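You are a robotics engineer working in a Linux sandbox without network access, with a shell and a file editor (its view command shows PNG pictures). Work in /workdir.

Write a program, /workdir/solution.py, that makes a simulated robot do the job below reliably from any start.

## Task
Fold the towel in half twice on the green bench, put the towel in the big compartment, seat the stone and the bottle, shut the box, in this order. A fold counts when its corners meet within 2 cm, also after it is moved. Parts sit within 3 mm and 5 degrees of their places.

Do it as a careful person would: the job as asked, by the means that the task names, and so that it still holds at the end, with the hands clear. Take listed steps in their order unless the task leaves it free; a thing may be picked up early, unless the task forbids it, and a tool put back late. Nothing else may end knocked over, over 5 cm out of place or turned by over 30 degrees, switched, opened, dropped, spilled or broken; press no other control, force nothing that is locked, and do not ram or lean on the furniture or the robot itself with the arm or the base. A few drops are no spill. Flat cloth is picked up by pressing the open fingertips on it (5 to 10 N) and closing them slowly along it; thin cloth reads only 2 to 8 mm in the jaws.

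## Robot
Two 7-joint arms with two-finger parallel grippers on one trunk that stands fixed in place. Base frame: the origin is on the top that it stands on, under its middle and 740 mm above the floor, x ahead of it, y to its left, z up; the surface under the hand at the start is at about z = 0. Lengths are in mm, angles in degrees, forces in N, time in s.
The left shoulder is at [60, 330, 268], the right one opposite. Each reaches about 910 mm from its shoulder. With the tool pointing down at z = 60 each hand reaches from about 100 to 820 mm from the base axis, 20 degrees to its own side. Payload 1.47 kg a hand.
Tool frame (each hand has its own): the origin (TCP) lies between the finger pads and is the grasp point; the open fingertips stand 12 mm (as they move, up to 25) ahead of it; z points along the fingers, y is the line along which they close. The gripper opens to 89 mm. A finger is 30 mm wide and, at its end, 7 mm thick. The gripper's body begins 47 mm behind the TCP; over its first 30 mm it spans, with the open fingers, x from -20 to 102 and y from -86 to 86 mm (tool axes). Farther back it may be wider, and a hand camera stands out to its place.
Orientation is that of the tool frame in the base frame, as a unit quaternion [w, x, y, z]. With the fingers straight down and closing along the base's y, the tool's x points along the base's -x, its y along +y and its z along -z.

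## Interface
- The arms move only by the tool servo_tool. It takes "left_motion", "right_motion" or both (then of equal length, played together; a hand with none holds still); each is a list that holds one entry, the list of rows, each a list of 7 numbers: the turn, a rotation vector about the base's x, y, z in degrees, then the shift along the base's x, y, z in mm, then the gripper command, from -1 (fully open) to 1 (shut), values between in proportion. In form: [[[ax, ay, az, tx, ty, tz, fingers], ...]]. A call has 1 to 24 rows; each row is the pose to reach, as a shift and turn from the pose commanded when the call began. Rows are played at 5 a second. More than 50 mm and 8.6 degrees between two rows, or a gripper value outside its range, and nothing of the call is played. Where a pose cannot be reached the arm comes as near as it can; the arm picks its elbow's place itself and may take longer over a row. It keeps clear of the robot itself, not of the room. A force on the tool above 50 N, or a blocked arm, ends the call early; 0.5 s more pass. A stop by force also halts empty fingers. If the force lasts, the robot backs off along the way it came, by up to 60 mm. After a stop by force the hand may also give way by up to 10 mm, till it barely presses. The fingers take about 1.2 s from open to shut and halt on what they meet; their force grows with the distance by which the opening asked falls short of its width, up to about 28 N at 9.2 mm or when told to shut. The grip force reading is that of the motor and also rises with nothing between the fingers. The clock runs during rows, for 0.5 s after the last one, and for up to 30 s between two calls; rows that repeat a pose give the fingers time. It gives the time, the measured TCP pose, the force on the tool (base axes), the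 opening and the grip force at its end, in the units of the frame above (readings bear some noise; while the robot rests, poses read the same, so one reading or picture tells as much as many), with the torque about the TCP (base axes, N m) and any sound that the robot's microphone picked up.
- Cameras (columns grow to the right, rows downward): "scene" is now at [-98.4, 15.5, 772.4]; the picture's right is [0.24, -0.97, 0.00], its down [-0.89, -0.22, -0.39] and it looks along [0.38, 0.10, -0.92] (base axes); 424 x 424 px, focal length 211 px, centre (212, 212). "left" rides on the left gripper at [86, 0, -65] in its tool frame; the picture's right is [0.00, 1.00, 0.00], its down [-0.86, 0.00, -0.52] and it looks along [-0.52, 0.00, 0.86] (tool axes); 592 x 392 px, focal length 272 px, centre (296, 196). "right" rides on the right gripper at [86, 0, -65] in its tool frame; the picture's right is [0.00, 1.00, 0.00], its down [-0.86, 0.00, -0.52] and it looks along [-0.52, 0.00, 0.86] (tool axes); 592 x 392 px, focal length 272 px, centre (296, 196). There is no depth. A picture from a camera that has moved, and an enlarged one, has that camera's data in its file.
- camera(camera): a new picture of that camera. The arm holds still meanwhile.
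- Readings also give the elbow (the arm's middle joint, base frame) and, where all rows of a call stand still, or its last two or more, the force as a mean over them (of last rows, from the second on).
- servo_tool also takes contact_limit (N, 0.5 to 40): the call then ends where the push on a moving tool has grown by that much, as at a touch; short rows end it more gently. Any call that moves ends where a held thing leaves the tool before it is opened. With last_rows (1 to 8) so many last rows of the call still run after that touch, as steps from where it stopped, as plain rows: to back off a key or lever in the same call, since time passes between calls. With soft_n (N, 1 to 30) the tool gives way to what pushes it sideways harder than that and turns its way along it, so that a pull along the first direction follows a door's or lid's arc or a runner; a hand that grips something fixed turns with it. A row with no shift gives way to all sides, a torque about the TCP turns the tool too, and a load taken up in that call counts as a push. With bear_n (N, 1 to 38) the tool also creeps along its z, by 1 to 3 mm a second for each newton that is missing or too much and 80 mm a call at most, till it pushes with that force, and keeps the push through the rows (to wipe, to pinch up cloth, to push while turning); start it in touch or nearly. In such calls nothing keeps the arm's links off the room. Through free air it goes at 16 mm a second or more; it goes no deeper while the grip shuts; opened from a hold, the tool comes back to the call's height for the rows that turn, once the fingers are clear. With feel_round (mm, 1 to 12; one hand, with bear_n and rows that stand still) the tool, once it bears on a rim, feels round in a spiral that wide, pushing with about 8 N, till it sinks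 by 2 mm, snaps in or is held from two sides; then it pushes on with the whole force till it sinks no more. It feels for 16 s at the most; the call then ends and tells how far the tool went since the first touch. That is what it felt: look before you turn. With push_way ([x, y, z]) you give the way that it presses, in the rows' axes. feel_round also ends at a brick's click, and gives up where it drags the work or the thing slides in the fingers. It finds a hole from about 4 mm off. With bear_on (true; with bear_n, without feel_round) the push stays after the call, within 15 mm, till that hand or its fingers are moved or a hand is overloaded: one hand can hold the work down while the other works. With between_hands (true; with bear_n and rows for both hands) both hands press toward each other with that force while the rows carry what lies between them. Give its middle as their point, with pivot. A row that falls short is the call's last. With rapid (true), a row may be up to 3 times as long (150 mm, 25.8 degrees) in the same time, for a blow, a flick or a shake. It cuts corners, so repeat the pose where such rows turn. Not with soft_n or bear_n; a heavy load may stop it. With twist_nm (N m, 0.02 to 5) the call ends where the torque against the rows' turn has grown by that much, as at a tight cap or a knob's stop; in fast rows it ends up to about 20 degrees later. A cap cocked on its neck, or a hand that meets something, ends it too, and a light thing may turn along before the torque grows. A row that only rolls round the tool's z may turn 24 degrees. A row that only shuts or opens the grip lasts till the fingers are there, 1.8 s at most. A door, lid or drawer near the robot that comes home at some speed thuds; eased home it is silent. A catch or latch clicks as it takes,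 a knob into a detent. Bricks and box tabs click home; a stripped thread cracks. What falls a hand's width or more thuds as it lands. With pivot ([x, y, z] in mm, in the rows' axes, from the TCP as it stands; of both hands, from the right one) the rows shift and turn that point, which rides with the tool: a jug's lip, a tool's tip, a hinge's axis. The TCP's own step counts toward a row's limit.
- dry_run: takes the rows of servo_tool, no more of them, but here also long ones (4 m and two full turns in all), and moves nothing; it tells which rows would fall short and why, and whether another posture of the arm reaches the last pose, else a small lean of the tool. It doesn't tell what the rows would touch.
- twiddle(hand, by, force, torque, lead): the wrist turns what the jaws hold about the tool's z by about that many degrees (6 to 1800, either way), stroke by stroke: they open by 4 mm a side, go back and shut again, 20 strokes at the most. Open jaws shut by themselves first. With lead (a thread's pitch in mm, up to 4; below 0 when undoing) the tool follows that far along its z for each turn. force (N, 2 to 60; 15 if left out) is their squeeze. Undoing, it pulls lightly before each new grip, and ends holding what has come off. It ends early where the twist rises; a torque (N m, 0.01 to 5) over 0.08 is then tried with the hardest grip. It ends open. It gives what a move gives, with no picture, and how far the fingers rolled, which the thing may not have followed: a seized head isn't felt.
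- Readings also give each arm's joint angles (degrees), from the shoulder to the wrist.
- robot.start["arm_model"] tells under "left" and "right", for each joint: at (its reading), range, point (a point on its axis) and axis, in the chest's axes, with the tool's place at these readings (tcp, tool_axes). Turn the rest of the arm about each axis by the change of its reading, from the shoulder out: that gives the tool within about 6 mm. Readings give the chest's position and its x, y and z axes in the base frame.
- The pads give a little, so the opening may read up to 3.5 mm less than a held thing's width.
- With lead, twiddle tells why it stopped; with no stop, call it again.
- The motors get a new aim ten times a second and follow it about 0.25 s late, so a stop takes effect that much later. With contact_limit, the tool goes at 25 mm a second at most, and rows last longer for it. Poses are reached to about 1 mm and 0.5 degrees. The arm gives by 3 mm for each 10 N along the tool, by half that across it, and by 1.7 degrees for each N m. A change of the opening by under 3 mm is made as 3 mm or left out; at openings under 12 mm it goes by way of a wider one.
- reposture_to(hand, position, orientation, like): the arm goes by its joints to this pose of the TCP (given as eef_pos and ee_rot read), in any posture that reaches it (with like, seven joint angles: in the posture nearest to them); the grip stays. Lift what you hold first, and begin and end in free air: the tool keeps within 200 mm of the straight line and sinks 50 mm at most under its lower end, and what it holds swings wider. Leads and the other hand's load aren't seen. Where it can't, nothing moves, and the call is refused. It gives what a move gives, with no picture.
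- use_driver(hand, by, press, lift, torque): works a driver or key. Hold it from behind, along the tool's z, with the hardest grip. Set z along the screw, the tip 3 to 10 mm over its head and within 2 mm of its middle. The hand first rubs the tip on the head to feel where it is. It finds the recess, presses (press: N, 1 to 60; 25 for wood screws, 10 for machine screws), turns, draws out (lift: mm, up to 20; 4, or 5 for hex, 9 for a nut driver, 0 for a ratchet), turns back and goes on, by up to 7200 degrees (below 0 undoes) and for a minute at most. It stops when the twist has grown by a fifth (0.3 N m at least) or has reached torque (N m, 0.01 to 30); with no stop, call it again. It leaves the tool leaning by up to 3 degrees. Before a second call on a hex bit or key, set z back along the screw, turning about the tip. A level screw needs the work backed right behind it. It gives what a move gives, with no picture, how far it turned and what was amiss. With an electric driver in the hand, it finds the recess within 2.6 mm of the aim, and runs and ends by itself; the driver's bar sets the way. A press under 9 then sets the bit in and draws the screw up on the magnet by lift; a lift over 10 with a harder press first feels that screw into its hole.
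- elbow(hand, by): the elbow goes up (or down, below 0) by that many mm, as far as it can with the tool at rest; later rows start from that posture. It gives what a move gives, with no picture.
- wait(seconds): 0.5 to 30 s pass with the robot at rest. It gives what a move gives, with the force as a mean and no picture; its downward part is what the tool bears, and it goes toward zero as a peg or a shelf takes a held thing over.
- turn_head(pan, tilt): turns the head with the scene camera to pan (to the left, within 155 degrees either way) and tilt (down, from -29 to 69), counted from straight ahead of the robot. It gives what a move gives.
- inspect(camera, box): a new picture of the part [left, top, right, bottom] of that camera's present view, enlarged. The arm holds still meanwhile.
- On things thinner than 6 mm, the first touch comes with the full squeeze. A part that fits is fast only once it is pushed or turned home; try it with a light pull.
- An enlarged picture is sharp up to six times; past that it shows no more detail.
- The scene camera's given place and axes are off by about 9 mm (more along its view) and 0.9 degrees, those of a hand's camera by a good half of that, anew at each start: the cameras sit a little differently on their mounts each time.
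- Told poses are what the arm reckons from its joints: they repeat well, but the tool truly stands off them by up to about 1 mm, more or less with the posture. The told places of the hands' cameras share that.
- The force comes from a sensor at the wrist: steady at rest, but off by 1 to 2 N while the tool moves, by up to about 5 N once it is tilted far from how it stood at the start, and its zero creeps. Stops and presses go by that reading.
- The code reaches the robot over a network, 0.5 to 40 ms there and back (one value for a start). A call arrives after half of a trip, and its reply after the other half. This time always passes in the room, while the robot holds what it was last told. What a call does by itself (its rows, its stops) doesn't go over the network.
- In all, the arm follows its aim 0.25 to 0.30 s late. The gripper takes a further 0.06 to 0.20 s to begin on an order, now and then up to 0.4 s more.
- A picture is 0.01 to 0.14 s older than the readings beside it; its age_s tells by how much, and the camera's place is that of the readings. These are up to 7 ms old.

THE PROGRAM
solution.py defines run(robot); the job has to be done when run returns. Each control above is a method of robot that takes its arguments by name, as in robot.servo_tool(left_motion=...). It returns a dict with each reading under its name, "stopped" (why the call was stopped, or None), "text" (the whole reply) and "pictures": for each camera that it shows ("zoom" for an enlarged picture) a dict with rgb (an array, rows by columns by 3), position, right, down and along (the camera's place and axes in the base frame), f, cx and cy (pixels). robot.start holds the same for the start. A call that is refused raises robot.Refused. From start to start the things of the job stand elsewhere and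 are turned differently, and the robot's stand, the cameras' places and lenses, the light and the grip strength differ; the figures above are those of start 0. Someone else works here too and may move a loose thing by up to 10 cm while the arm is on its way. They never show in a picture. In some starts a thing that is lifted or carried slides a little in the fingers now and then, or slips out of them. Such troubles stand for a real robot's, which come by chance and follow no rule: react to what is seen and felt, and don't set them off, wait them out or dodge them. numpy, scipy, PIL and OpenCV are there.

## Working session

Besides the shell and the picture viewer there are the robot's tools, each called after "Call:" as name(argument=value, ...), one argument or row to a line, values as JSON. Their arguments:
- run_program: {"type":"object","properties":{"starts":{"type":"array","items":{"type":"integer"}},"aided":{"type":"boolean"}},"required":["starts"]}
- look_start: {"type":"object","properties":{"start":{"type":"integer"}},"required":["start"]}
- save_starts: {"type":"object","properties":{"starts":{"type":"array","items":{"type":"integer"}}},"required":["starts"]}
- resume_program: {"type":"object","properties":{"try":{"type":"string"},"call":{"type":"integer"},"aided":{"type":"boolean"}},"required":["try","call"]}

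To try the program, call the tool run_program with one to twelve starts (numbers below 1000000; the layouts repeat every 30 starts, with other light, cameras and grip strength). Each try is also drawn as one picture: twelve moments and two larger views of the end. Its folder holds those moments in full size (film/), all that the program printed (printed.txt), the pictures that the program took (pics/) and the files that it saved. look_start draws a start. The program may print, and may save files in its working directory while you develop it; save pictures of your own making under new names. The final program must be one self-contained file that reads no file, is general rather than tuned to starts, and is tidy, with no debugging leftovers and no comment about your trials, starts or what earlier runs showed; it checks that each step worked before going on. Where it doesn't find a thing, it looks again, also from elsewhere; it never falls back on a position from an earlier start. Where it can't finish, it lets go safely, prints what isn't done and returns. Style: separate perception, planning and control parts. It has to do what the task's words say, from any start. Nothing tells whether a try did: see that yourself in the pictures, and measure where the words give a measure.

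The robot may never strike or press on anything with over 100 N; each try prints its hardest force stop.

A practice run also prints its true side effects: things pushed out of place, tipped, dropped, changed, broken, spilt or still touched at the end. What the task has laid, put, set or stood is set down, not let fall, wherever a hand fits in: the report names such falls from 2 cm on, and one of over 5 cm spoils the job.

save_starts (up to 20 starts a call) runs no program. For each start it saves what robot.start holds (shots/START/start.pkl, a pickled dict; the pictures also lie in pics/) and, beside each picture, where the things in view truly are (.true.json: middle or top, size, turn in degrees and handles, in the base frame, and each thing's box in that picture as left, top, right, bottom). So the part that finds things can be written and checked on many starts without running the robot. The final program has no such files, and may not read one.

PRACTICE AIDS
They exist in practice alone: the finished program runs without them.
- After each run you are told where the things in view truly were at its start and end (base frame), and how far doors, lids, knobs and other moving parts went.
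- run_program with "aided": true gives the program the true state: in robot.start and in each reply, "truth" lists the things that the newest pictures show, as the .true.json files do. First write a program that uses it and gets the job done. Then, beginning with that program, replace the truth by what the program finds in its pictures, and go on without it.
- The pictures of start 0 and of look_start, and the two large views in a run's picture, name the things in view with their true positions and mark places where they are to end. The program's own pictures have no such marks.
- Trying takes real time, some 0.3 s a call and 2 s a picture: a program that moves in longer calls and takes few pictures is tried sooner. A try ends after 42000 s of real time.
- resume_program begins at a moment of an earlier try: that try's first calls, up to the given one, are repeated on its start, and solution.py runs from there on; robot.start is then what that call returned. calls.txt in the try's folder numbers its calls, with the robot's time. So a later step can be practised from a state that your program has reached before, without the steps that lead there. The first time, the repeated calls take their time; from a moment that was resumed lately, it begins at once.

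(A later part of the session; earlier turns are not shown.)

```bash
cd /workdir && cat src/k_job.py && cat src/j_folder.py
```

```text
# ======================================================================================
# The job
# ======================================================================================

def pack_towel(place, packer):
    folder = Folder(place, packer)
    for _ in range(120):
        persist(lambda: folder.make(folder.find_holds()), 8)
        if folder.stowed:
            place.towel = None
            persist(folder.check_inside, 3)
        if folder.stowed:
            return
    raise Trouble("its folds did not come out neat")


def run(robot):
    place = Workplace(robot)
    packer = Packer(place)
    steps = {"find the things": lambda: persist(place.survey, 3),
             "fold the towel and put it in the box": lambda: pack_towel(place, packer),
             "seat the stone": lambda: persist(lambda: packer.seat("stone"), 12),
             "seat the bottle": lambda: persist(lambda: packer.seat("bottle"), 12),
             "shut the box": lambda: persist(lambda: packer.seat("lid"), 12)}
    for index, step in enumerate(steps.values()):
        try:
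            step()
        except Trouble as trouble:
            print(f"Not done: {'; '.join(list(steps)[index:])} ({trouble}).")
            break
    with contextlib.suppress(Trouble):
        place.rest(*HANDS)


class Folder:
    """Handles the towel. `stroke` is the last one that laid it down, at the frame `station`; that is None once its folds are spoilt."""

    FOUR_LAYERS, TIP_REACHES = (3.65, 8.0), np.array([(14.5, 14.5), (18.5, 9.0), (9.0, 18.5)])

    def __init__(self, place, packer):
        self.place, self.arms, self.eyes, self.packer = place, place.arms, place.eyes, packer
        self.planner = StrokePlanner(place.room, place.things["box"], place.edges)
        self.stance = self.state = self.stroke = self.station = self.middle = None
        self.failed_bites, self.shifts_made = [], 0

    @property
    def hands(self):
        return [jaw.hand for jaw in self.stance]

    @property
    def joints(self):
        return {hand: self.arms.joints(hand) for hand in self.hands}

    @property
    def holding(self):
        return [self.arms.holds_cloth(hand) for hand in self.hands]

    @property
    def loose(self):
        return {name: thing.prism for name, thing in self.place.things.items() if name in SEATS}

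    def _check_grip(self):
        if not all(self.holding):
            raise Trouble("the towel is not in the fingers")

    def _see(self, hand):
        return Towel([self.eyes.look(hand)], self.place.bench)

    def _play(self, states, openings=None, **options):
        openings = [self.arms.opening[self.hands[0]]] * len(states) if openings is None else openings
        paths = {jaw.hand: [jaw.pose(state[index], max(opening, 3.0)) for state, opening in zip(states, openings)]
                 for index, jaw in enumerate(self.stance)}
        touched = self.arms.play(paths, dict.fromkeys(paths, openings), lenient=True, **options)
        self.state = states[-1].copy()
        return touched

    def _glide(self, states, step, settle=0, **options):
        return self._play([*glide([self.state, *states], step), *[states[-1]] * settle], **options)

    def _at_height(self, height):
        return np.c_[self.state[:, :3], np.full(len(self.state), height), self.state[:, 4]]

    def _tip_height(self):
        return self.arms.pose(self.hands[0]).outward([0, 0, tip_length(0.0)])[2]

    def _choose(self, holds):
        """The best course for one of the holds, with the loose things taken out of its way."""
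        place = self.place
        covered = [name for name, prism in self.loose.items() if place.towel.depth_inside(prism.centre) > 0]
        spots = self.failed_bites + [self.loose[name].centre for name in covered] * 3
        holds = [replace(hold, cost=hold.cost + 25 * sum(norm(bite[:2] - spot) < 35 for bite in hold.bites for spot in spots))
                 for hold in holds]
        for course in self.planner.courses(holds, place.towel, self.loose, self.shifts_made):
            approaches = [plan_approach(part, place.room.without(*SEATS)) for part in (course, course.sequel)[:1 + course.ends_at_berth]]
            if all(approach is not None for approach in approaches):
                for name in SEATS:
                    if name not in covered:
                        self._clear(name, course)
                return course, approaches
        raise Trouble("the hands do not get at the towel")

    def _clear(self, name, course):
        place = self.place
        berth = BERTH[name] if course.stroke.kind in ("spread", "pinch") else BERTH[name] / 4
        for _ in range(6):
            if name not in place.things or course.sweeps(place.towel, place.things[name].prism.lattice(15)).min() > berth:
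                return
            with contextlib.suppress(Trouble):
                place.measure(name)
                self.packer.put_aside(name, lambda thing: plan_parking(thing, course, place.towel, place.room))

    def _laid(self, stroke, station):
        self.stroke, self.station, self.middle, self.shifts_made = stroke, station, stroke.middle(station), 0

    def _feel(self, frame, floor):
        """Pats a spot with the shut fingertips. Returns how far over the height `floor` they come to rest."""
        over = PAT.state(frame[None], 0.0, floor + 24.0)
        height = max(self.state[0, 3], over[0, 3])
        self._glide([self._at_height(height), PAT.state(frame[None], 0.0, height), over], 20.0, settle=2)
        self._glide([self._at_height(floor + 4.0)], 6.0, contact_limit=4.0)
        self._play([self._at_height(self._tip_height())] * 7, bear_n=PAT.force)
        felt = self._tip_height() - floor
        note("FEEL", floor, felt); _S["feel"] = felt
        self._glide([over], 20.0)
        return felt

    def _find_stack(self, stroke, guess, floor):
        """Looks at the four tips from over the cloth. Returns the frame of the twice folded towel."""
        self._glide([PAT.state(placed(guess, 12.0, 75.0 * stroke.side * (self.stance[0].side != stroke.side))[None], 0.0, 95.0)], 30.0)
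        self._play([self.state], [0.0])
        towel = Towel([self.eyes.look(self.hands[0])], self.place.bench, floor + 3.0, "box" if floor else "bench")
        peek2("loosed", self); tw("loosed", guess)
        return placed(towel.square_corner(*stroke.tips(towel.aligned(guess))), 0.0, 0.0, -45 * stroke.side)

    def _tips_meet(self, stroke, stack, floor):
        """Feels whether all four layers reach to the corner of the twice folded towel."""
        spots = (placed(stack, ahead - 7.0, stroke.side * (aside - 15.0)) for ahead, aside in self.TIP_REACHES)
        tw("tips", stack)
        meet = any(self.FOUR_LAYERS[0] < self._feel(spot, floor) < self.FOUR_LAYERS[1] for spot in spots)
        self._glide([self._at_height(90.0)], 20.0)
        hfelt(stack)
        return meet

    def _aim_pinch(self, course):
        """Looks at the corner from just over it. Returns the frames for the pinch."""
        bite, way = course.carry[0][0, :3], course.stroke.side
        tip = placed(bite, -PINCH_ROOM, -way * PINCH_INSET, 45 * way)
        corner = self._see(self.hands[0]).corner_near(tip[:2], tip[2], 15.0, 0.1)
        if corner is None:
            raise Trouble("the towel is not where it was")
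        frame = next(hold.bites[0] for hold in pinching_holds(corner.frame, corner.spread) if hold.stroke == course.stroke)
        tw(f"pinch {corner.point - tip[:2]} {corner.spread:.0f} {wrap(frame[2] - bite[2]):.0f}", frame)
        return np.r_[frame[:2], bite[2] + wrap(frame[2] - bite[2])][None]

    def _take_stance(self, jaw, state):
        self.stance, self.state = (jaw,), state
        self.arms.move({jaw.hand: jaw.pose(state[0], max(self.arms.opening[jaw.hand], 3.0))}, step=20.0, settle=1)

    def _arrive(self, course, approach):
        """Brings the open jaw over the start of a course."""
        place, (jaw,) = self.place, course.stance
        place.rest(other(jaw.hand))
        place.rise(jaw.hand)
        self.arms.grip({jaw.hand: course.stroke.opening})
        place.go(jaw.hand, approach)
        self._take_stance(jaw, course.carry[0] + [0, 0, 0, 75.0, 0])

    def _take_hold(self, course):
        """Presses the fingertips on the cloth and, unless it is only to slide, rubs it up between them."""
        rub, (jaw,) = RUBS[course.stroke.kind], course.stance
        frames = self._aim_pinch(course) if course.stroke.kind == "pinch" else course.carry[0][:, :3]
        if not self.place.towel.is_seen_by(self.eyes.look(jaw.hand)):
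            raise Trouble("the towel is not where it was")
        self._glide([rub.state(frames, rub.first, 44.0)], 20.0, settle=3)
        self._glide([rub.state(frames, rub.first)], 6.0, contact_limit=6.0)
        if (self.arms.pose(jaw.hand).point - jaw.pose(self.state[0], rub.first).point)[2] > 14:
            raise Trouble("the fingers met something under the towel")
        if not self.place.towel.is_seen_by(self.eyes.look(jaw.hand)):
            raise Trouble("the towel is not where it was")
        if course.stroke is not SHIFT:
            self._play([rub.state(frames, opening) for opening in rub.openings], rub.openings, bear_n=rub.force)
            self._play([self.state] * 3)
            self._check_grip()
            if self.arms.width(jaw.hand) > 20:
                raise Trouble("the fingers hold more than cloth")

    def _slide(self, course):
        """Slides the towel over the bench."""
        start, force = course.carry[0][0, :3], RUBS["shift"].force
        self._play([self._at_height(2.0)] * 3, bear_n=force)
        self._glide(course.lay, 12.0, settle=2, bear_n=force)
        self._glide([self._at_height(80.0)], 20.0)
        self.middle = moved(np.r_[self.place.towel.prism.centre, 0.0], start, course.station)[:2]
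        self.station = None if self.station is None else moved(self.station, start, course.station)
        self.shifts_made += 1

    def _scoop(self, course):
        """Reaches under the hem that stands out over the bench's edge, raises it and shuts the jaw on it."""
        shut, openings = course.carry[0], np.r_[np.linspace(FULL_OPENING, 0.0, 9), 0.0, 0.0]
        peek2("pushed", self); tw("pushed", placed(shut[0], -SCOOP_DEPTH, -course.stroke.offsets[0]))
        self._glide([scooping_state(shut, FULL_OPENING, 40.0, -15.0)], 20.0, settle=3)
        if self._glide([scooping_state(shut, FULL_OPENING, *key) for key in SCOOP_WAYS[course.stroke.kind]], 10.0, contact_limit=7.0):
            self._glide([scooping_state(shut, FULL_OPENING, 40.0, down) for down in (20, -40)], 10.0)
            raise Trouble("the fingers met something at the edge of the bench")
        peek2("raised", self)
        self._play([scooping_state(shut, opening) for opening in openings], openings)
        self._play([self.state] * 2)
        peek2("bitten", self); tw(f"bitten {self.arms.width(self.hands[0])}", placed(shut[0], -SCOOP_DEPTH, -course.stroke.offsets[0]))
        self._check_grip()

    def _release(self, stroke):
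        """Opens the jaws, rising so that a tilted one does not dig in, draws them off the hem and lifts them."""
        (opening, back, away), parts = stroke.release, np.r_[np.linspace(0, 1, 9)[1:], 1.0]
        step = np.c_[placed(self.state, -back) - self.state[:, :3], opening / 2 * np.abs(np.sin(np.radians(self.state[:, 4]))), [0.0]]
        self._play([self.state + part * step for part in parts], opening * parts)
        self._glide([np.c_[placed(self.state, back - away), self.state[:, 3:] + (2.0, 0.0)]], 6.0)
        self._glide([self._at_height(85.0)], 15.0)

    def _lift(self, course):
        self.station = None
        self._glide(course.carry[1:], 22.0 if course.stroke.scooped else 32.0, settle=2)
        self._check_grip()

    def _spread(self, course):
        """Draws the hanging towel out over the bench."""
        self._glide(course.lay, 20.0, settle=1)
        self._check_grip()
        self._release(SPREAD)
        self._laid(SPREAD, course.station)

    def _aim_halving(self, station):
        """The station that suits the corners on the bench, or None unless the hands' cameras show both lying flat."""
        sights = [self._see(hand) for hand in self.hands]
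        corners = [next(filter(None, (towel.corner_near(tips[:2], tips[2], 80.0, 0.4) for towel in towels)), None)
                   for tips, towels in zip(HALVE.tips(station), (sights, sights[::-1]))]
        note("resting", [c and (Rect(station[:2], station[2], (0, 0)).inward(c.point), round(c.spread), round(c.merit, 2)) for c in corners]); tw("resting", station)
        if None in corners or abs(norm(corners[0].point - corners[1].point) - TOWEL_SIDE) > 12:
            return None
        left, right = (corner.point for corner in corners)
        return np.r_[(left + right) / 2, station[2] + wrap(heading(left_of(right - left)) - station[2])]

    def _stretch(self):
        """Moves the hands apart till the hem between them is taut. Returns how far apart they are then."""
        apart, tensions = at_height(unit(self.state[:, :2] - self.state[::-1, :2]), 0.0), []
        for _ in range(16):
            self._play([self.state + np.c_[1.25 * apart, np.zeros((2, 2))]] * 3)
            tensions.append(-np.mean([self.arms.force(hand) @ way for hand, way in zip(self.hands, apart)]))
            if tensions[-1] - min(tensions[-4:]) > 1.0:
                break
        note("SPAN", norm(self.state[0, :2] - self.state[1, :2]), np.round(tensions, 1))
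        return norm(self.state[0, :2] - self.state[1, :2]) - 2.0

    def _spread_from_air(self, hand, top):
        """Draws out on the bench a towel that hangs from a hand near `top`."""
        course = self.planner.spreading(hand, top, self.loose)
        if course is None:
            raise Trouble("there is no room to lay the towel down")
        self.place.steer(hand, course.stance[0].pose(course.carry[0][0]))
        self.stance, self.state = course.stance, course.carry[0]
        self._lift(course)
        self._spread(course)

    def _halve(self, pinch):
        """Lays the lower half on the bench and the held corners on its corners."""
        unfurler = Unfurler(self.place, pinch.meeting)
        try:
            depth = unfurler.unfurl()
        except Trouble:
            return self._spread_from_air(unfurler.give_up(), pinch.meeting.top)
        return self._halve2(pinch.sequel, pinch.meeting.runner, depth)

    def _halve2(self, course, runner, depth):
        stash(self, course, depth)
        self.stance, self.state = course.stance, course.carry[0]
        self.arms.move({jaw.hand: jaw.pose(state) for jaw, state in zip(self.stance, self.state)}, step=20.0, settle=2, lenient=True)
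        inset = TOWEL_SIDE - HOLDER_GRIP[1] - self._stretch()
        grips = [(depth, inset) if hand == runner else HOLDER_GRIP for hand in self.hands]
        states = halving_states(course, course.station, grips)
        self._glide([spanned(state, norm(states[0][0, :2] - states[0][1, :2])) for state in course.carry[1:-1]] + states[:1], 28.0, settle=5)
        peek2("hang", self)
        for tries_left in (2, 1, 0):
            self._glide(states[1:SIGHTING + 1], 22.0, settle=1)
            self._check_grip()
            peek2("lay", self)
            station = self._aim_halving(course.station)
            if station is not None or not tries_left:
                break
            self._glide([states[2], states[1] + [0, 0, 0, 40, 0]], 28.0, settle=5)
        station = course.station if station is None else station
        for key, step in ((5, 18.0), (6, 16.0), (7, 10.0)):
            self._glide([halving_states(course, station, grips)[key]], step, settle=1)
            self._check_grip()
            better = self._aim_halving(station) if key == 5 else None
            station = station if better is None else better
        peek2("down", self); tw("down", station)
        self._play([self.state] * 4, [5.0, 10.0, 14.0, 14.0])
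        self._glide([np.c_[placed(self.state, -22.0), self.state[:, 3:] + (2.0, 0.0)]], 6.0)
        self._glide([self._at_height(70.0)], 15.0)
        peek2("off", self); tw("halved", station)
        self._laid(HALVE, station)

    def _flip(self, course):
        """Lays the held end on the other one and checks both folds."""
        stroke, (jaw,), stowing = course.stroke, course.stance, STOWS[-course.stroke.side]
        station = placed(np.r_[self._see(jaw.hand).square_corner(*stroke.tips(course.station))[:2], course.station[2]], -stroke.length)
        guess = placed(station, stroke.length, 0.0, 180.0)
        peek2("carried", self); tw(f"carried {station - course.station}", guess)
        self._glide([state + np.r_[station - course.station, 0, 0] for state in course.lay], 14.0, settle=1)
        self._check_grip()
        peek2("landed", self); tw("landed", guess)
        self._release(stroke)
        self._laid(stroke, station)
        self._take_stance(Jaw(jaw.hand, -jaw.side), PAT.state(placed(guess, 12.0)[None], 0.0, 95.0))
        stack = self._find_stack(stowing, guess, 0.0)
        bare = max((placed(stack, ahead, aside * stowing.side) for ahead, aside in ((-16, 0), (-16, 30), (10, -26), (35, -26))),
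                   key=lambda frame: min(self.planner.room.clearance(frame[:2]), 30.0))
        if not self._tips_meet(stowing, stack, self._feel(bare, 0.0)):
            self.station = None

    def _stow(self, course):
        """Lays the folded towel in the box and checks its corners."""
        stroke, station, (jaw,) = course.stroke, course.station, course.stance
        peek2("carried", self); tw("carried", self.state[0])
        self._glide(course.lay, 16.0, settle=1)
        peek2("landed", self); tw("landed", station)
        self._release(stroke)
        self._laid(stroke, station)
        if np.isfinite(self.planner.feeling(jaw, station[None], stroke.side)):
            self._take_stance(replace(jaw, lean=0.0), PAT.state(placed(station, 12.0)[None], 0.0, 95.0))
            stack, ledge = self._find_stack(stroke, station, BOX_FLOOR), placed(station, 12.0, -29.5 * stroke.side)
            top = self.planner.box.height if self.planner.box.distance(ledge) > -BOX_WALL else INSERT_TOP
            if norm(stack - station) > 45 or not self._tips_meet(stroke, stack, BOX_FLOOR + self._feel(ledge, top)):
                self.station = None

    def let_go(self):
        """Opens the fingers close over whatever is under them and takes the hands up."""
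        arms = self.arms
        if not self.stance:
            return
        hands, self.stance = [hand for hand in HANDS if hand in self.hands or arms.holds_cloth(hand)], None
        for hand in hands:
            if arms.holds_cloth(hand) and arms.aim[hand].point[2] > 60:
                with contextlib.suppress(Trouble):
                    arms.move({hand: arms.aim[hand].at(50.0)}, step=10.0, lenient=True, contact_limit=6.0)
        if min(arms.opening[hand] for hand in hands) < 30:
            arms.grip(dict.fromkeys(hands, 56.0), rows=4)
        middle = np.mean([arms.aim[hand].point for hand in hands], axis=0)
        with contextlib.suppress(Trouble):
            arms.move({hand: arms.aim[hand].shifted(max(100 - middle[2], 1.0) * UP) for hand in hands}, step=20.0, lenient=True)
            arms.move({hand: arms.aim[hand].shifted(25 * UP + 20 * unit(arms.aim[hand].point - middle)) for hand in hands}, lenient=True)

    @property
    def stowed(self):
        return self.station is not None and self.stroke.kind == "stow"

    def check_inside(self):
        """Looks whether all of the towel lies in the compartment."""
        place = self.place
        compartment = compartment_of(place.measure("box"))
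        towel = Towel([place.look_at(at_height(compartment.centre, 20.0))], place.bench, BOX_FLOOR + 5.0)
        note("INSIDE", compartment.distance(towel.outline).max(), towel.area)
        if compartment.distance(towel.outline).max() > 10:
            self.station = None

    def find_holds(self):
        """Looks at the towel. Returns the holds that take it further: to the next fold if the last one is good."""
        place, kind = self.place, self.stroke and self.stroke.kind
        near, self.middle = self.middle, None
        towel = place.find_towel(near)
        if towel.overlaps(place.things["box"].prism):
            place.look_round(place.things["box"])
            self.planner = StrokePlanner(place.room, place.things["box"], place.edges)
            return plucking_holds(towel)
        with contextlib.suppress(Trouble):
            if self.station is not None and kind in ("halve", "flip"):
                return folded_holds(towel, self.stroke, self.station)
        return plucking_holds(towel) if kind == "flip" else unfolding_holds(towel)

    def make(self, holds):
        """Makes the stroke of the best of these holds, or slides the towel to where it can be made."""
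        course, approaches = self._choose(holds)
        note("COURSE", course.stroke.kind, course.stance, course.cost, course.carry[0][:, :3].round().tolist(), course.station)
        if course.ends_at_berth:
            brink = course.sequel.brink
            course = course.fitted_to(edge_near(self.place.look_at(at_height(brink, 0.0), 300.0), brink))
            hedge(course.sequel, brink)
        self.failed_bites += list(course.carry[0][:, :2])
        try:
            self._arrive(course, approaches[0])
            self._take_hold(course)
            if course.stroke is SHIFT:
                self._slide(course)
                if course := course.sequel:
                    self._arrive(course, approaches[1])
                    self._scoop(course)
            if course:
                self._lift(course)
                {"pinch": self._halve, "flip": self._flip, "stow": self._stow, "spread": self._spread}[course.stroke.kind](course)
            self.failed_bites = []
        finally:
            self.let_go()
```

```bash
cd /workdir && sed -n 1,400p src/g_strokes.py
```

```text
# ======================================================================================
# Planning: handling the towel
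#
# Every step with the towel is a stroke. A pinch takes it up by a hem near a corner. In the
# air the other hand takes that corner by its faces, and the first one runs down the hem to
# the next corner. Held so, the towel is halved at a station on the bench. For the second
# fold, the flip, one end is slid out over the bench's edge, scooped up there by its faces and
# laid on the other end. The stow scoops up all four layers in the same way and takes them to
# the box. A spread draws the towel out when no corner lies free or a fold is spoilt; a shift
# slides it under pressed fingertips. The frame of a bite faces the way the jaws close, into
# the cloth. The frame of a folded towel lies at its tips and faces from the hem that is to be
# scooped into the cloth; a berth is such a frame at the bench's edge. A jaw's state is its
# frame, then its height and its tilt.
# ======================================================================================

BITE_DEPTH, CORNER_ROOM = 15.0, 70.0
OVERHANG, SCOOP_DEPTH = 31.0, 26.0
# (back, down) of the rear fingertip: in under the drooping hem, then out and up along the arc of the hem's end.
SCOOP_WAYS = {"flip": ((40, 20), (26, 44), (0, 47), (0, 36), (8.5, 24), (9, 15), (5, 7), (0, 0)),
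              "stow": ((40, 20), (26, 34), (7, 36), (8.5, 24), (8, 15), (0, 0))}
PINCH_ROOM, PINCH_INSET, FLAP_LENGTH, CORNER_DEPTH = 50.0, 3.0, 30.0, 20.0
HALF_SIDE, HOLDER_GRIP = TOWEL_SIDE / 2, (16.0, 19.5)
SIGHTING = 4  # the point on the way of a halving from which the hands look at the corners on the bench
BERTH = {"stone": 50.0, "bottle": 80.0, "lid": 12.0}
TILTS = (0.0, 20.0, -20.0, 40.0, -40.0)
HOLDER_LEAN, RUNNER_LEAN, BANK, FLAP_SLANT = 50.0, 10.0, 40.0, 23.0


@dataclass(frozen=True)
class Jaw:
    """A hand at the towel with its camera to the left (side 1) or right (-1), and its wrist leaning to the other side.

    Its height is that of the lower corner of its fingertips.
    """
    hand: str
    side: int
    lean: float = 0.0

    @property
    def reversed(self):
        """The same hand, for frames that face the other way."""
        return replace(self, side=-self.side)

    def pose(self, state, opening=3.0):
        upright = tool_axes(state[..., 2] - 90 * self.side, 0.0, self.side * state[..., 4])
        axes, raised = upright @ turn(1, self.lean), 15 * np.sin(np.radians(self.lean))
        return Pose(at_height(state[..., :2], state[..., 3]) - raised * upright[..., 2] - tip_length(opening) * axes[..., 2], axes)


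@dataclass(frozen=True)
class Rub:
    """How the fingertips go from a `first` to a `last` opening while they press on the cloth.

    The jaw goes ahead by the part `drift` of that change, and its rear finger stands lower by `heel`.
    """
    first: float
    last: float
    drift: float
    heel: float
    force: float

    @property
    def openings(self):
        return np.r_[[self.first] * 3, np.linspace(self.first, self.last, 11), self.last]

    def state(self, frames, opening, height=4.0):
        tilt = np.degrees(np.arctan2(self.heel, max(opening + 7, 15)))
        return np.array([(*frame, height, tilt) for frame in placed(frames, self.drift * abs(opening - self.first))])


RUBS = {"spread": Rub(42.0, 0.0, 0.2, 1.2, 8.0), "pinch": Rub(42.0, 0.0, 0.2, 0.3, 8.0), "shift": Rub(80.0, 80.0, 0.0, 0.0, 6.0)}
PAT = Rub(0.0, 0.0, 0.0, -3.2, 3.0)


@dataclass(frozen=True)
class Stroke:
    """`kind` is "pinch", "halve", "flip", "stow", "spread" or "shift".

    The jaws hold at `offsets` to the left of the station, or for a pinch to the left of the hem.
    """
    kind: str
    offsets: tuple
    width: float
    length: float = TOWEL_SIDE

    @property
    def side(self):
        return 1 if sum(self.offsets) >= 0 else -1

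    @property
    def scooped(self):
        return self.kind in ("flip", "stow")

    @property
    def opening(self):
        return FULL_OPENING if self.scooped else RUBS[self.kind].first

    @property
    def way(self):
        """(along, height) of the jaws at the station."""
        if self.kind == "spread":
            return (self.length, 400.0), (self.length - 215.0, 115.0), (0.0, 7.0)
        if self.kind == "halve":
            return (-60.0, 380.0), (-60.0, 298.0), (75.0, 245.0), (225.0, 115.0), (160.0, 120.0), (100.0, 98.0), (45.0, 45.0), (15.0, 8.0)
        if self.kind == "flip":
            angles = np.linspace(0, np.pi, 17)[1:]
            return tuple(zip(SCOOP_DEPTH + (self.length - 2 * SCOOP_DEPTH - 2) * (1 - np.cos(angles)) / 2, 12 + 96 * np.sin(angles) ** 1.3))
        return (165.0, 196.0), (162.0, 128.0), (115.0, 104.0), (70.0, 68.0), (38.0, 34.0), (28.0, 16.0)

    @property
    def lifts(self):
        """(along, aside, height) by which a bite is lifted for the towel to hang."""
        if self.kind == "pinch":
            return (20.0, 30.0 * self.side, 130.0), (50.0, 70.0 * self.side, 250.0), (60.0, 80.0 * self.side, 400.0)
        return (20.0, 0.0, 160.0), (45.0, 0.0, 300.0)

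    @property
    def release(self):
        """How wide the jaws open to let go, how far they go back meanwhile, and how far in all before they rise."""
        return {"flip": (30.0, 12.0, -24.0), "stow": (22.0, 3.0, 24.0), "halve": (14.0, 0.0, 22.0), "spread": (58.0, 29.0, 29.0)}[self.kind]

    @property
    def sheet(self):
        """The part of the bench that the cloth sweeps in the station's frame, or that a folded towel covers in its own."""
        if self.scooped:
            return Rect(np.array([self.length, self.side * self.width]) / 2, 0.0, (self.length, self.width))
        first, last = (-25.0, self.length - 10) if self.kind == "spread" else (-25.0, 185.0)
        return Rect(np.array([(first + last) / 2, 0.0]), 0.0, (last - first, self.width))

    @property
    def stances(self):
        leans = (0.0, 24.0) if self.scooped or self.kind == "shift" else (0.0,)
        return [(Jaw(hand, side, lean),) for lean in leans for hand in HANDS for side in (1, -1)]

    @property
    def tilts(self):
        """A scooping jaw's tilts at the bench's edge and at the end of its flip or its lift, the best first."""
        return [(first, last) for first in (46.0, 35.0) for last in ((-40.0, -20.0, 0.0) if self.kind == "flip" else (0.0, 30.0))]

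    def scoop_keys(self, first, last):
        """(along, height, tilt) from a berth, from where the jaw has shut to the end of the flip or the lift."""
        keys = [(SCOOP_DEPTH, 8.0), *(self.way if self.kind == "flip" else ((35.0, 60.0), (75.0, 130.0), (120.0, 215.0)))]
        return [(*key, np.interp(part, (0.1, 0.8), (first, last))) for key, part in zip(keys, np.linspace(0, 1, len(keys)))]

    def frames(self, stations, along):
        return [placed(stations, along, offset) for offset in self.offsets]

    def state(self, station, along, height, tilt=0.0):
        return np.array([(*frame, height, tilt) for frame in self.frames(station, along)])

    def middle(self, station):
        """Where the middle of the towel comes to lie."""
        return placed(station, *self.sheet.centre + (self.length / 4 * (self.kind == "flip"), 0.0))[:2]

    def handle(self, frames):
        """Where a folded towel that lies at these frames is pressed to slide it."""
        return placed(frames, OVERHANG + 56.0, self.sheet.centre[1])

    def tips(self, station):
        """Frames at which the towel's free corners come to lie, facing into the cloth."""
        if self.kind == "halve":
            return [placed(station, 0.0, end * HALF_SIDE, -45 * end) for end in (1, -1)]
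        return [placed(station, self.length, 0.0, 135 * self.side) if self.kind == "flip" else placed(station, 0.0, 0.0, 45 * self.side)]

    def next_holds(self, frames):
        """The holds that the towel may offer once this stroke has laid it at these stations."""
        if self.kind == "halve":
            return [Hold(FLIPS[end], [placed(frames, 0.0, end * HALF_SIDE, -90 * end)]) for end in FLIPS]
        if self.kind == "flip":
            return stowing_holds(*self.tips(frames))
        return pinching_holds(placed(frames, self.length - 30, 0.0, 180.0))


@dataclass
class Hold:
    """The frames of the bites for a stroke, or that of the folded towel for a scoop, and a cost for how little it promises."""
    stroke: Stroke
    bites: list
    cost: float = 0.0

    def moved(self, origin, goals):
        return replace(self, bites=[moved(bite, origin, goals) for bite in self.bites])


HALVE, SPREAD = Stroke("halve", (126.0, -126.0), TOWEL_SIDE), Stroke("spread", (0.0,), HALF_SIDE, 325.0)
SHIFT = Stroke("shift", (0.0,), TOWEL_SIDE)
FLIPS = {side: Stroke("flip", (side * 52.0,), HALF_SIDE) for side in (1, -1)}
STOWS = {side: Stroke("stow", (side * 44.0,), HALF_SIDE, HALF_SIDE) for side in (1, -1)}


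@dataclass
class Meeting:
    """The hands in the air: the `holder` takes a corner and holds it at `top`, the `runner` runs down the hem.

    The runner offers the corner with the pinched hem on top, so that it stands out from the fingertips as a flap,
    and banked, so that the rest of the hem falls clear of it. The flap is on the far side if `flap` is 1, else
    on the robot's; `roll` is the turn of the wrist that brings the hem on top, `swing` that of both hands about the vertical.
    """
    top: np.ndarray
    runner: str
    flap: int
    roll: float
    swing: float

    @classmethod
    def after(cls, pinch, jaw, top, swing):
        return cls(np.array(top), jaw.hand, -pinch.side * SIDES[jaw.hand], -180.0 * (pinch.side == jaw.side), swing)

    @property
    def holder(self):
        return other(self.runner)

    def pose(self, hand, out, down, lean, roll=0.0, swing=0.0):
        """A hand with its fingertips out to its own side and down from the top, and its wrist leaning to that side."""
        bearing = 90 * SIDES[hand] + swing
        axes = tool_axes(bearing, lean) @ turn(2, SIDES[hand] * roll)
        return Pose(self.top + at_height(out * direction(bearing), -down) - tip_length(3.0) * axes[:, 2], axes)

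    def offering(self, out, lean=85.0):
        return self.pose(self.runner, out, 20.0, lean, self.roll + self.flap * BANK, self.swing)

    def taking(self, away):
        """The holder with its pads on the corner of the flap, or `away` from it."""
        axes = self.offering(0.0).axes @ turn(2, self.roll) @ turn(0, 180 + SIDES[self.runner] * self.flap * FLAP_SLANT)
        return Pose(self.top - 20 * UP - (FLAP_LENGTH - CORNER_DEPTH + away + tip_length(3.0)) * axes[:, 2], axes)

    def holding(self, swing=0.0):
        """The holder with the hem towards the runner. The cloth curls to the flap's side, which `swing` makes up for."""
        return self.pose(self.holder, 0.0, 0.0, 20.0, swing=-self.flap * SIDES[self.runner] * swing)

    def running(self, out, down):
        return self.pose(self.runner, out, down, np.interp(down, (25.0, 90.0), (90.0, 80.0)))

    def margin(self, room):
        poses = {self.runner: (self.offering(0.0, 25.0), self.offering(0.0), self.offering(90.0), self.running(130.0, 30.0), self.running(70.0, 260.0)),
                 self.holder: (self.taking(90.0), self.taking(0.0), self.holding())}
        postures = {hand: np.array([upright_posture(hand, pose) for pose in poses[hand]]) for hand in HANDS}
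        return np.min([(room_gap(hand, joints, room.walls), 3 * joint_slack(joints), reach_slack(joints)) for hand in HANDS for joints in postures[hand]])

    def hangs(self):
        """The stances, states and postures in which the hands can hold the hem level once they have both of its corners."""
        for hands, facing in ((HANDS, 0.0), (HANDS[::-1], 180.0)):
            stance = tuple(Jaw(hand, side, HOLDER_LEAN if hand == self.holder else RUNNER_LEAN) for hand, side in zip(hands, (-1, 1)))
            state = HALVE.state(np.r_[self.top[:2], facing], 0.0, 400.0)
            starts = {self.holder: self.holding(), self.runner: self.running(30.0, 270.0)}
            joints = {jaw.hand: follow(jaw.hand, upright_posture(jaw.hand, starts[jaw.hand]), straight(starts[jaw.hand], jaw.pose(own)))[-1]
                      for jaw, own in zip(stance, state)}
            if min(map(joint_slack, joints.values())) > 8:
                yield stance, state, joints


def pinching_holds(tip, spread=90.0):
    """The holds on the two hems of a corner. The frame `tip` faces between them; `spread` is the angle that they make."""
    return [Hold(Stroke("pinch", (way * PINCH_INSET,), 0.0), [placed(placed(tip, 0.0, 0.0, -way * spread / 2), PINCH_ROOM, way * PINCH_INSET)])
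            for way in (1, -1)]


def stowing_holds(tips):
    """The holds on both hems of the twice folded towel; `tips` faces from its four tips along its diagonal."""
    return [Hold(STOWS[side], [placed(tips, 0.0, 0.0, -45 * side)]) for side in STOWS]


def scooping_state(shut, opening, back=0.0, down=0.0):
    """The state of an open jaw whose rear fingertip is that far back and down from where it is in the state `shut`."""
    ahead, up = opening / 2 * direction(shut[0, 4])
    return np.c_[placed(shut, ahead - back), shut[:, 3:] + (up - down, 0.0)]


def plucking_holds(towel, cost=0.0):
    """Holds on the top layer alone, by which the towel falls open however it is folded."""
    points = [point for point in towel.prism.lattice(36) if towel.depth_inside(point) > 25] or [towel.prism.centre]
    return [Hold(SPREAD, [np.r_[point, facing]], cost) for point in points for facing in range(0, 360, 45)]


def unfolding_holds(towel):
    """The holds that take a rumpled towel up by a corner, or else lay a corner free. A stroke costs about 40."""
    def bite(index):
        return placed(np.r_[towel.at(index), towel.inward(index)], BITE_DEPTH)

    def hem(index):
        """How likely the outline is an edge of the cloth's own there."""
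        return towel.thinness(bite(index)) * (0.3 + 0.7 * towel.free.take(index, mode="wrap"))

    holds = [Hold(SPREAD, [bite(index)], 130 - 25 * hem(index)) for index in range(0, len(towel.outline), 30)]
    holds += plucking_holds(towel, 160.0)
    for corner in towel.corners:
        tip = np.sqrt(corner.merit) * towel.thinness(placed(corner.frame, 26.0))
        for hold in pinching_holds(corner.frame, corner.spread):
            way = hold.stroke.side
            flat = hem(corner.index + 35 * way) * np.sqrt(hem(corner.index + 60 * way)) * min(towel.smooth_run(corner.index, way) / 75, 1.0)
            holds.append(replace(hold, cost=170 * (1 - np.sqrt(tip * flat))))
            holds.append(Hold(SPREAD, [bite(corner.index + int(way * CORNER_ROOM))], 130 - 15 * (tip + hem(corner.index + int(way * CORNER_ROOM)))))
    return holds


def folded_holds(towel, stroke, station):
    """The next holds on a towel that a stroke has folded at a station."""
    middle = np.r_[towel.prism.centre, station[2] + wrap(towel.prism.yaw - station[2], 90.0)]
    size = np.ptp(np.percentile(towel.seen_from(middle), (8, 92), axis=0), axis=0)
    excess = size - (HALF_SIDE, stroke.width)
    note("folded?", excess, towel.area / size.prod())
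    if (excess > 22).any() or (excess < -22).any() or not 0.9 < towel.area / size.prod() < 1.06:
        raise Trouble("the outline of the towel is not that of the fold")
    if stroke.kind == "flip":
        return stowing_holds(towel.square_corner(placed(towel.aligned(middle), size[0] / 2, -stroke.side * size[1] / 2, 135 * stroke.side)))
    tips = {end: towel.square_corner(placed(middle, -size[0] / 2, end * size[1] / 2, -45 * end))[:2] for end in FLIPS}
    return [Hold(FLIPS[end], [np.r_[tips[end], heading(tips[-end] - tips[end])]]) for end in FLIPS]


def arm_margin(hand, joints, room, opening):
    """How far a working arm is from its limits and from the room."""
    tool = arm_chain(hand, joints)[2]
    prisms = [prism for prism in (*room.prisms.values(), *FEET[:2], *FEET[4:]) if (tool.point[..., 2] < prism.height + 100).any()]
    points = gripper_points(opening)
    from_shoulder = (norm(arm_spheres(hand, joints) - SHOULDER[other(hand)]) - SPHERE_RADII).min(-1)
    return np.min([3 * (joint_slack(joints) - 3), reach_slack(joints) - 3, room_gap(hand, joints, room.walls) - 13,
                   3 * things_gap(tool, points, prisms), things_gap(tool, points, FEET[2:4]) - 21,
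                   *np.nan_to_num([from_shoulder - 148, 2 * (80 - np.abs(joints[..., 4])), 3 * (joints[..., 5] - 4)])], axis=0)


def pair_margin(joints):
    """How far the working arms are from each other, or the one from the resting other."""
    gap = arms_gap({**{hand: resting_posture(hand) for hand in HANDS}, **joints})
    return 5 * (gap - 4) if len(joints) == 2 else 2 * (gap - 33)


def poise(stance, frames, height, tilts, room, opening=3.0):
    """Tilts each jaw at its frames so as to give its arm most room. Returns the states, the margins and the windings.

    A winding counts the full turns by which a wrist differs from its jaw's facing; it cannot change on the way.
    """
    frames = np.array(frames)
    states = np.concatenate([frames, np.broadcast_to([height, 0.0], frames.shape[:2] + (2,))], -1)
    joints, margins = np.full(frames.shape[:2] + (7,), np.nan), np.full(frames.shape[:2], -99.0)
    for (index, jaw), tilt in itertools.product(enumerate(stance), tilts):
        tight = np.flatnonzero((margins[index] < 25) & (margins[:index] > 0).all(0))
        trial = upright_posture(jaw.hand, jaw.pose(np.c_[states[index, tight, :4], np.full(len(tight), tilt)], opening))
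        tight, trial = tight[np.isfinite(trial[:, 0])], trial[np.isfinite(trial[:, 0])]
        margin = arm_margin(jaw.hand, trial, room, opening)
        better = margin > margins[index, tight] + 4
        states[index, tight[better], 4] = tilt
        joints[index, tight[better]], margins[index, tight[better]] = trial[better], margin[better]
    margin = np.minimum(margins.min(0), pair_margin({jaw.hand: postures for jaw, postures in zip(stance, joints)}))
    return states, margin, windings(stance, states, joints)


def windings(stance, states, joints):
    turns = [(posture[..., 0] - posture[..., 6] - state[..., 2] + 90 * jaw.side + 180) / 360
             for jaw, state, posture in zip(stance, states, joints)]
    return np.nan_to_num(np.round(turns)).astype(int)


def tightness(margin):
    """The cost of working with so little room."""
    return np.where(margin > 0, 100 / (np.clip(margin, 0, 40) + 4), np.inf)


def glide(states, step):
    """Closely spaced states of the jaws through the given ones; two jaws turn about their middle."""
    rows = []
    for start, goal in zip(states, states[1:]):
        turned = (goal - start)[:, 2].mean()
        middles = start[:, :2].mean(0), goal[:, :2].mean(0)
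        spokes = start[:, :2] - middles[0], (goal[:, :2] - middles[1]) @ turn(2, turned)[:2, :2]
        length = norm((goal - start)[:, [0, 1, 3]].mean(0)) + abs(np.radians(turned)) * norm(spokes).max() + norm(spokes[1] - spokes[0]).max()
        for part in np.linspace(0, 1, int(max(length / step, norm((goal - start)[:, [2, 4]]).max() / 7)) + 2)[1:]:
            state = start + (goal - start) * part
            state[:, :2] = state[:, :2].mean(0) + (spokes[0] + (spokes[1] - spokes[0]) * part) @ turn(2, -turned * part)[:2, :2]
            rows.append(state)
    return np.array(rows)


def way_margin(stance, joints, states, room, opening=3.0):
    """The least margin of the arms as they follow the jaws through these states."""
    if np.isnan(list(joints.values())).any():
        return -99.0
    rows = glide(states, 45.0)
    postures = {jaw.hand: follow(jaw.hand, joints[jaw.hand], jaw.pose(rows[:, index], opening)) for index, jaw in enumerate(stance)}
    return min([pair_margin(postures).min()] + [arm_margin(hand, postures[hand], room, opening).min() for hand in postures])


def postures_at(stance, state):
    return {jaw.hand: upright_posture(jaw.hand, jaw.pose(own)) for jaw, own in zip(stance, state)}


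@dataclass
class Course:
    """A planned stroke: the jaws' states from the bite till they hang at the station, and from there till they let go.

    A pinch ends at a `meeting` of the hands and a shift may end at a berth; the course `sequel` goes on from there.
    """
    stroke: Stroke
    stance: tuple
    station: np.ndarray
    carry: list
    lay: list
    cost: float
    meeting: Meeting = None
```

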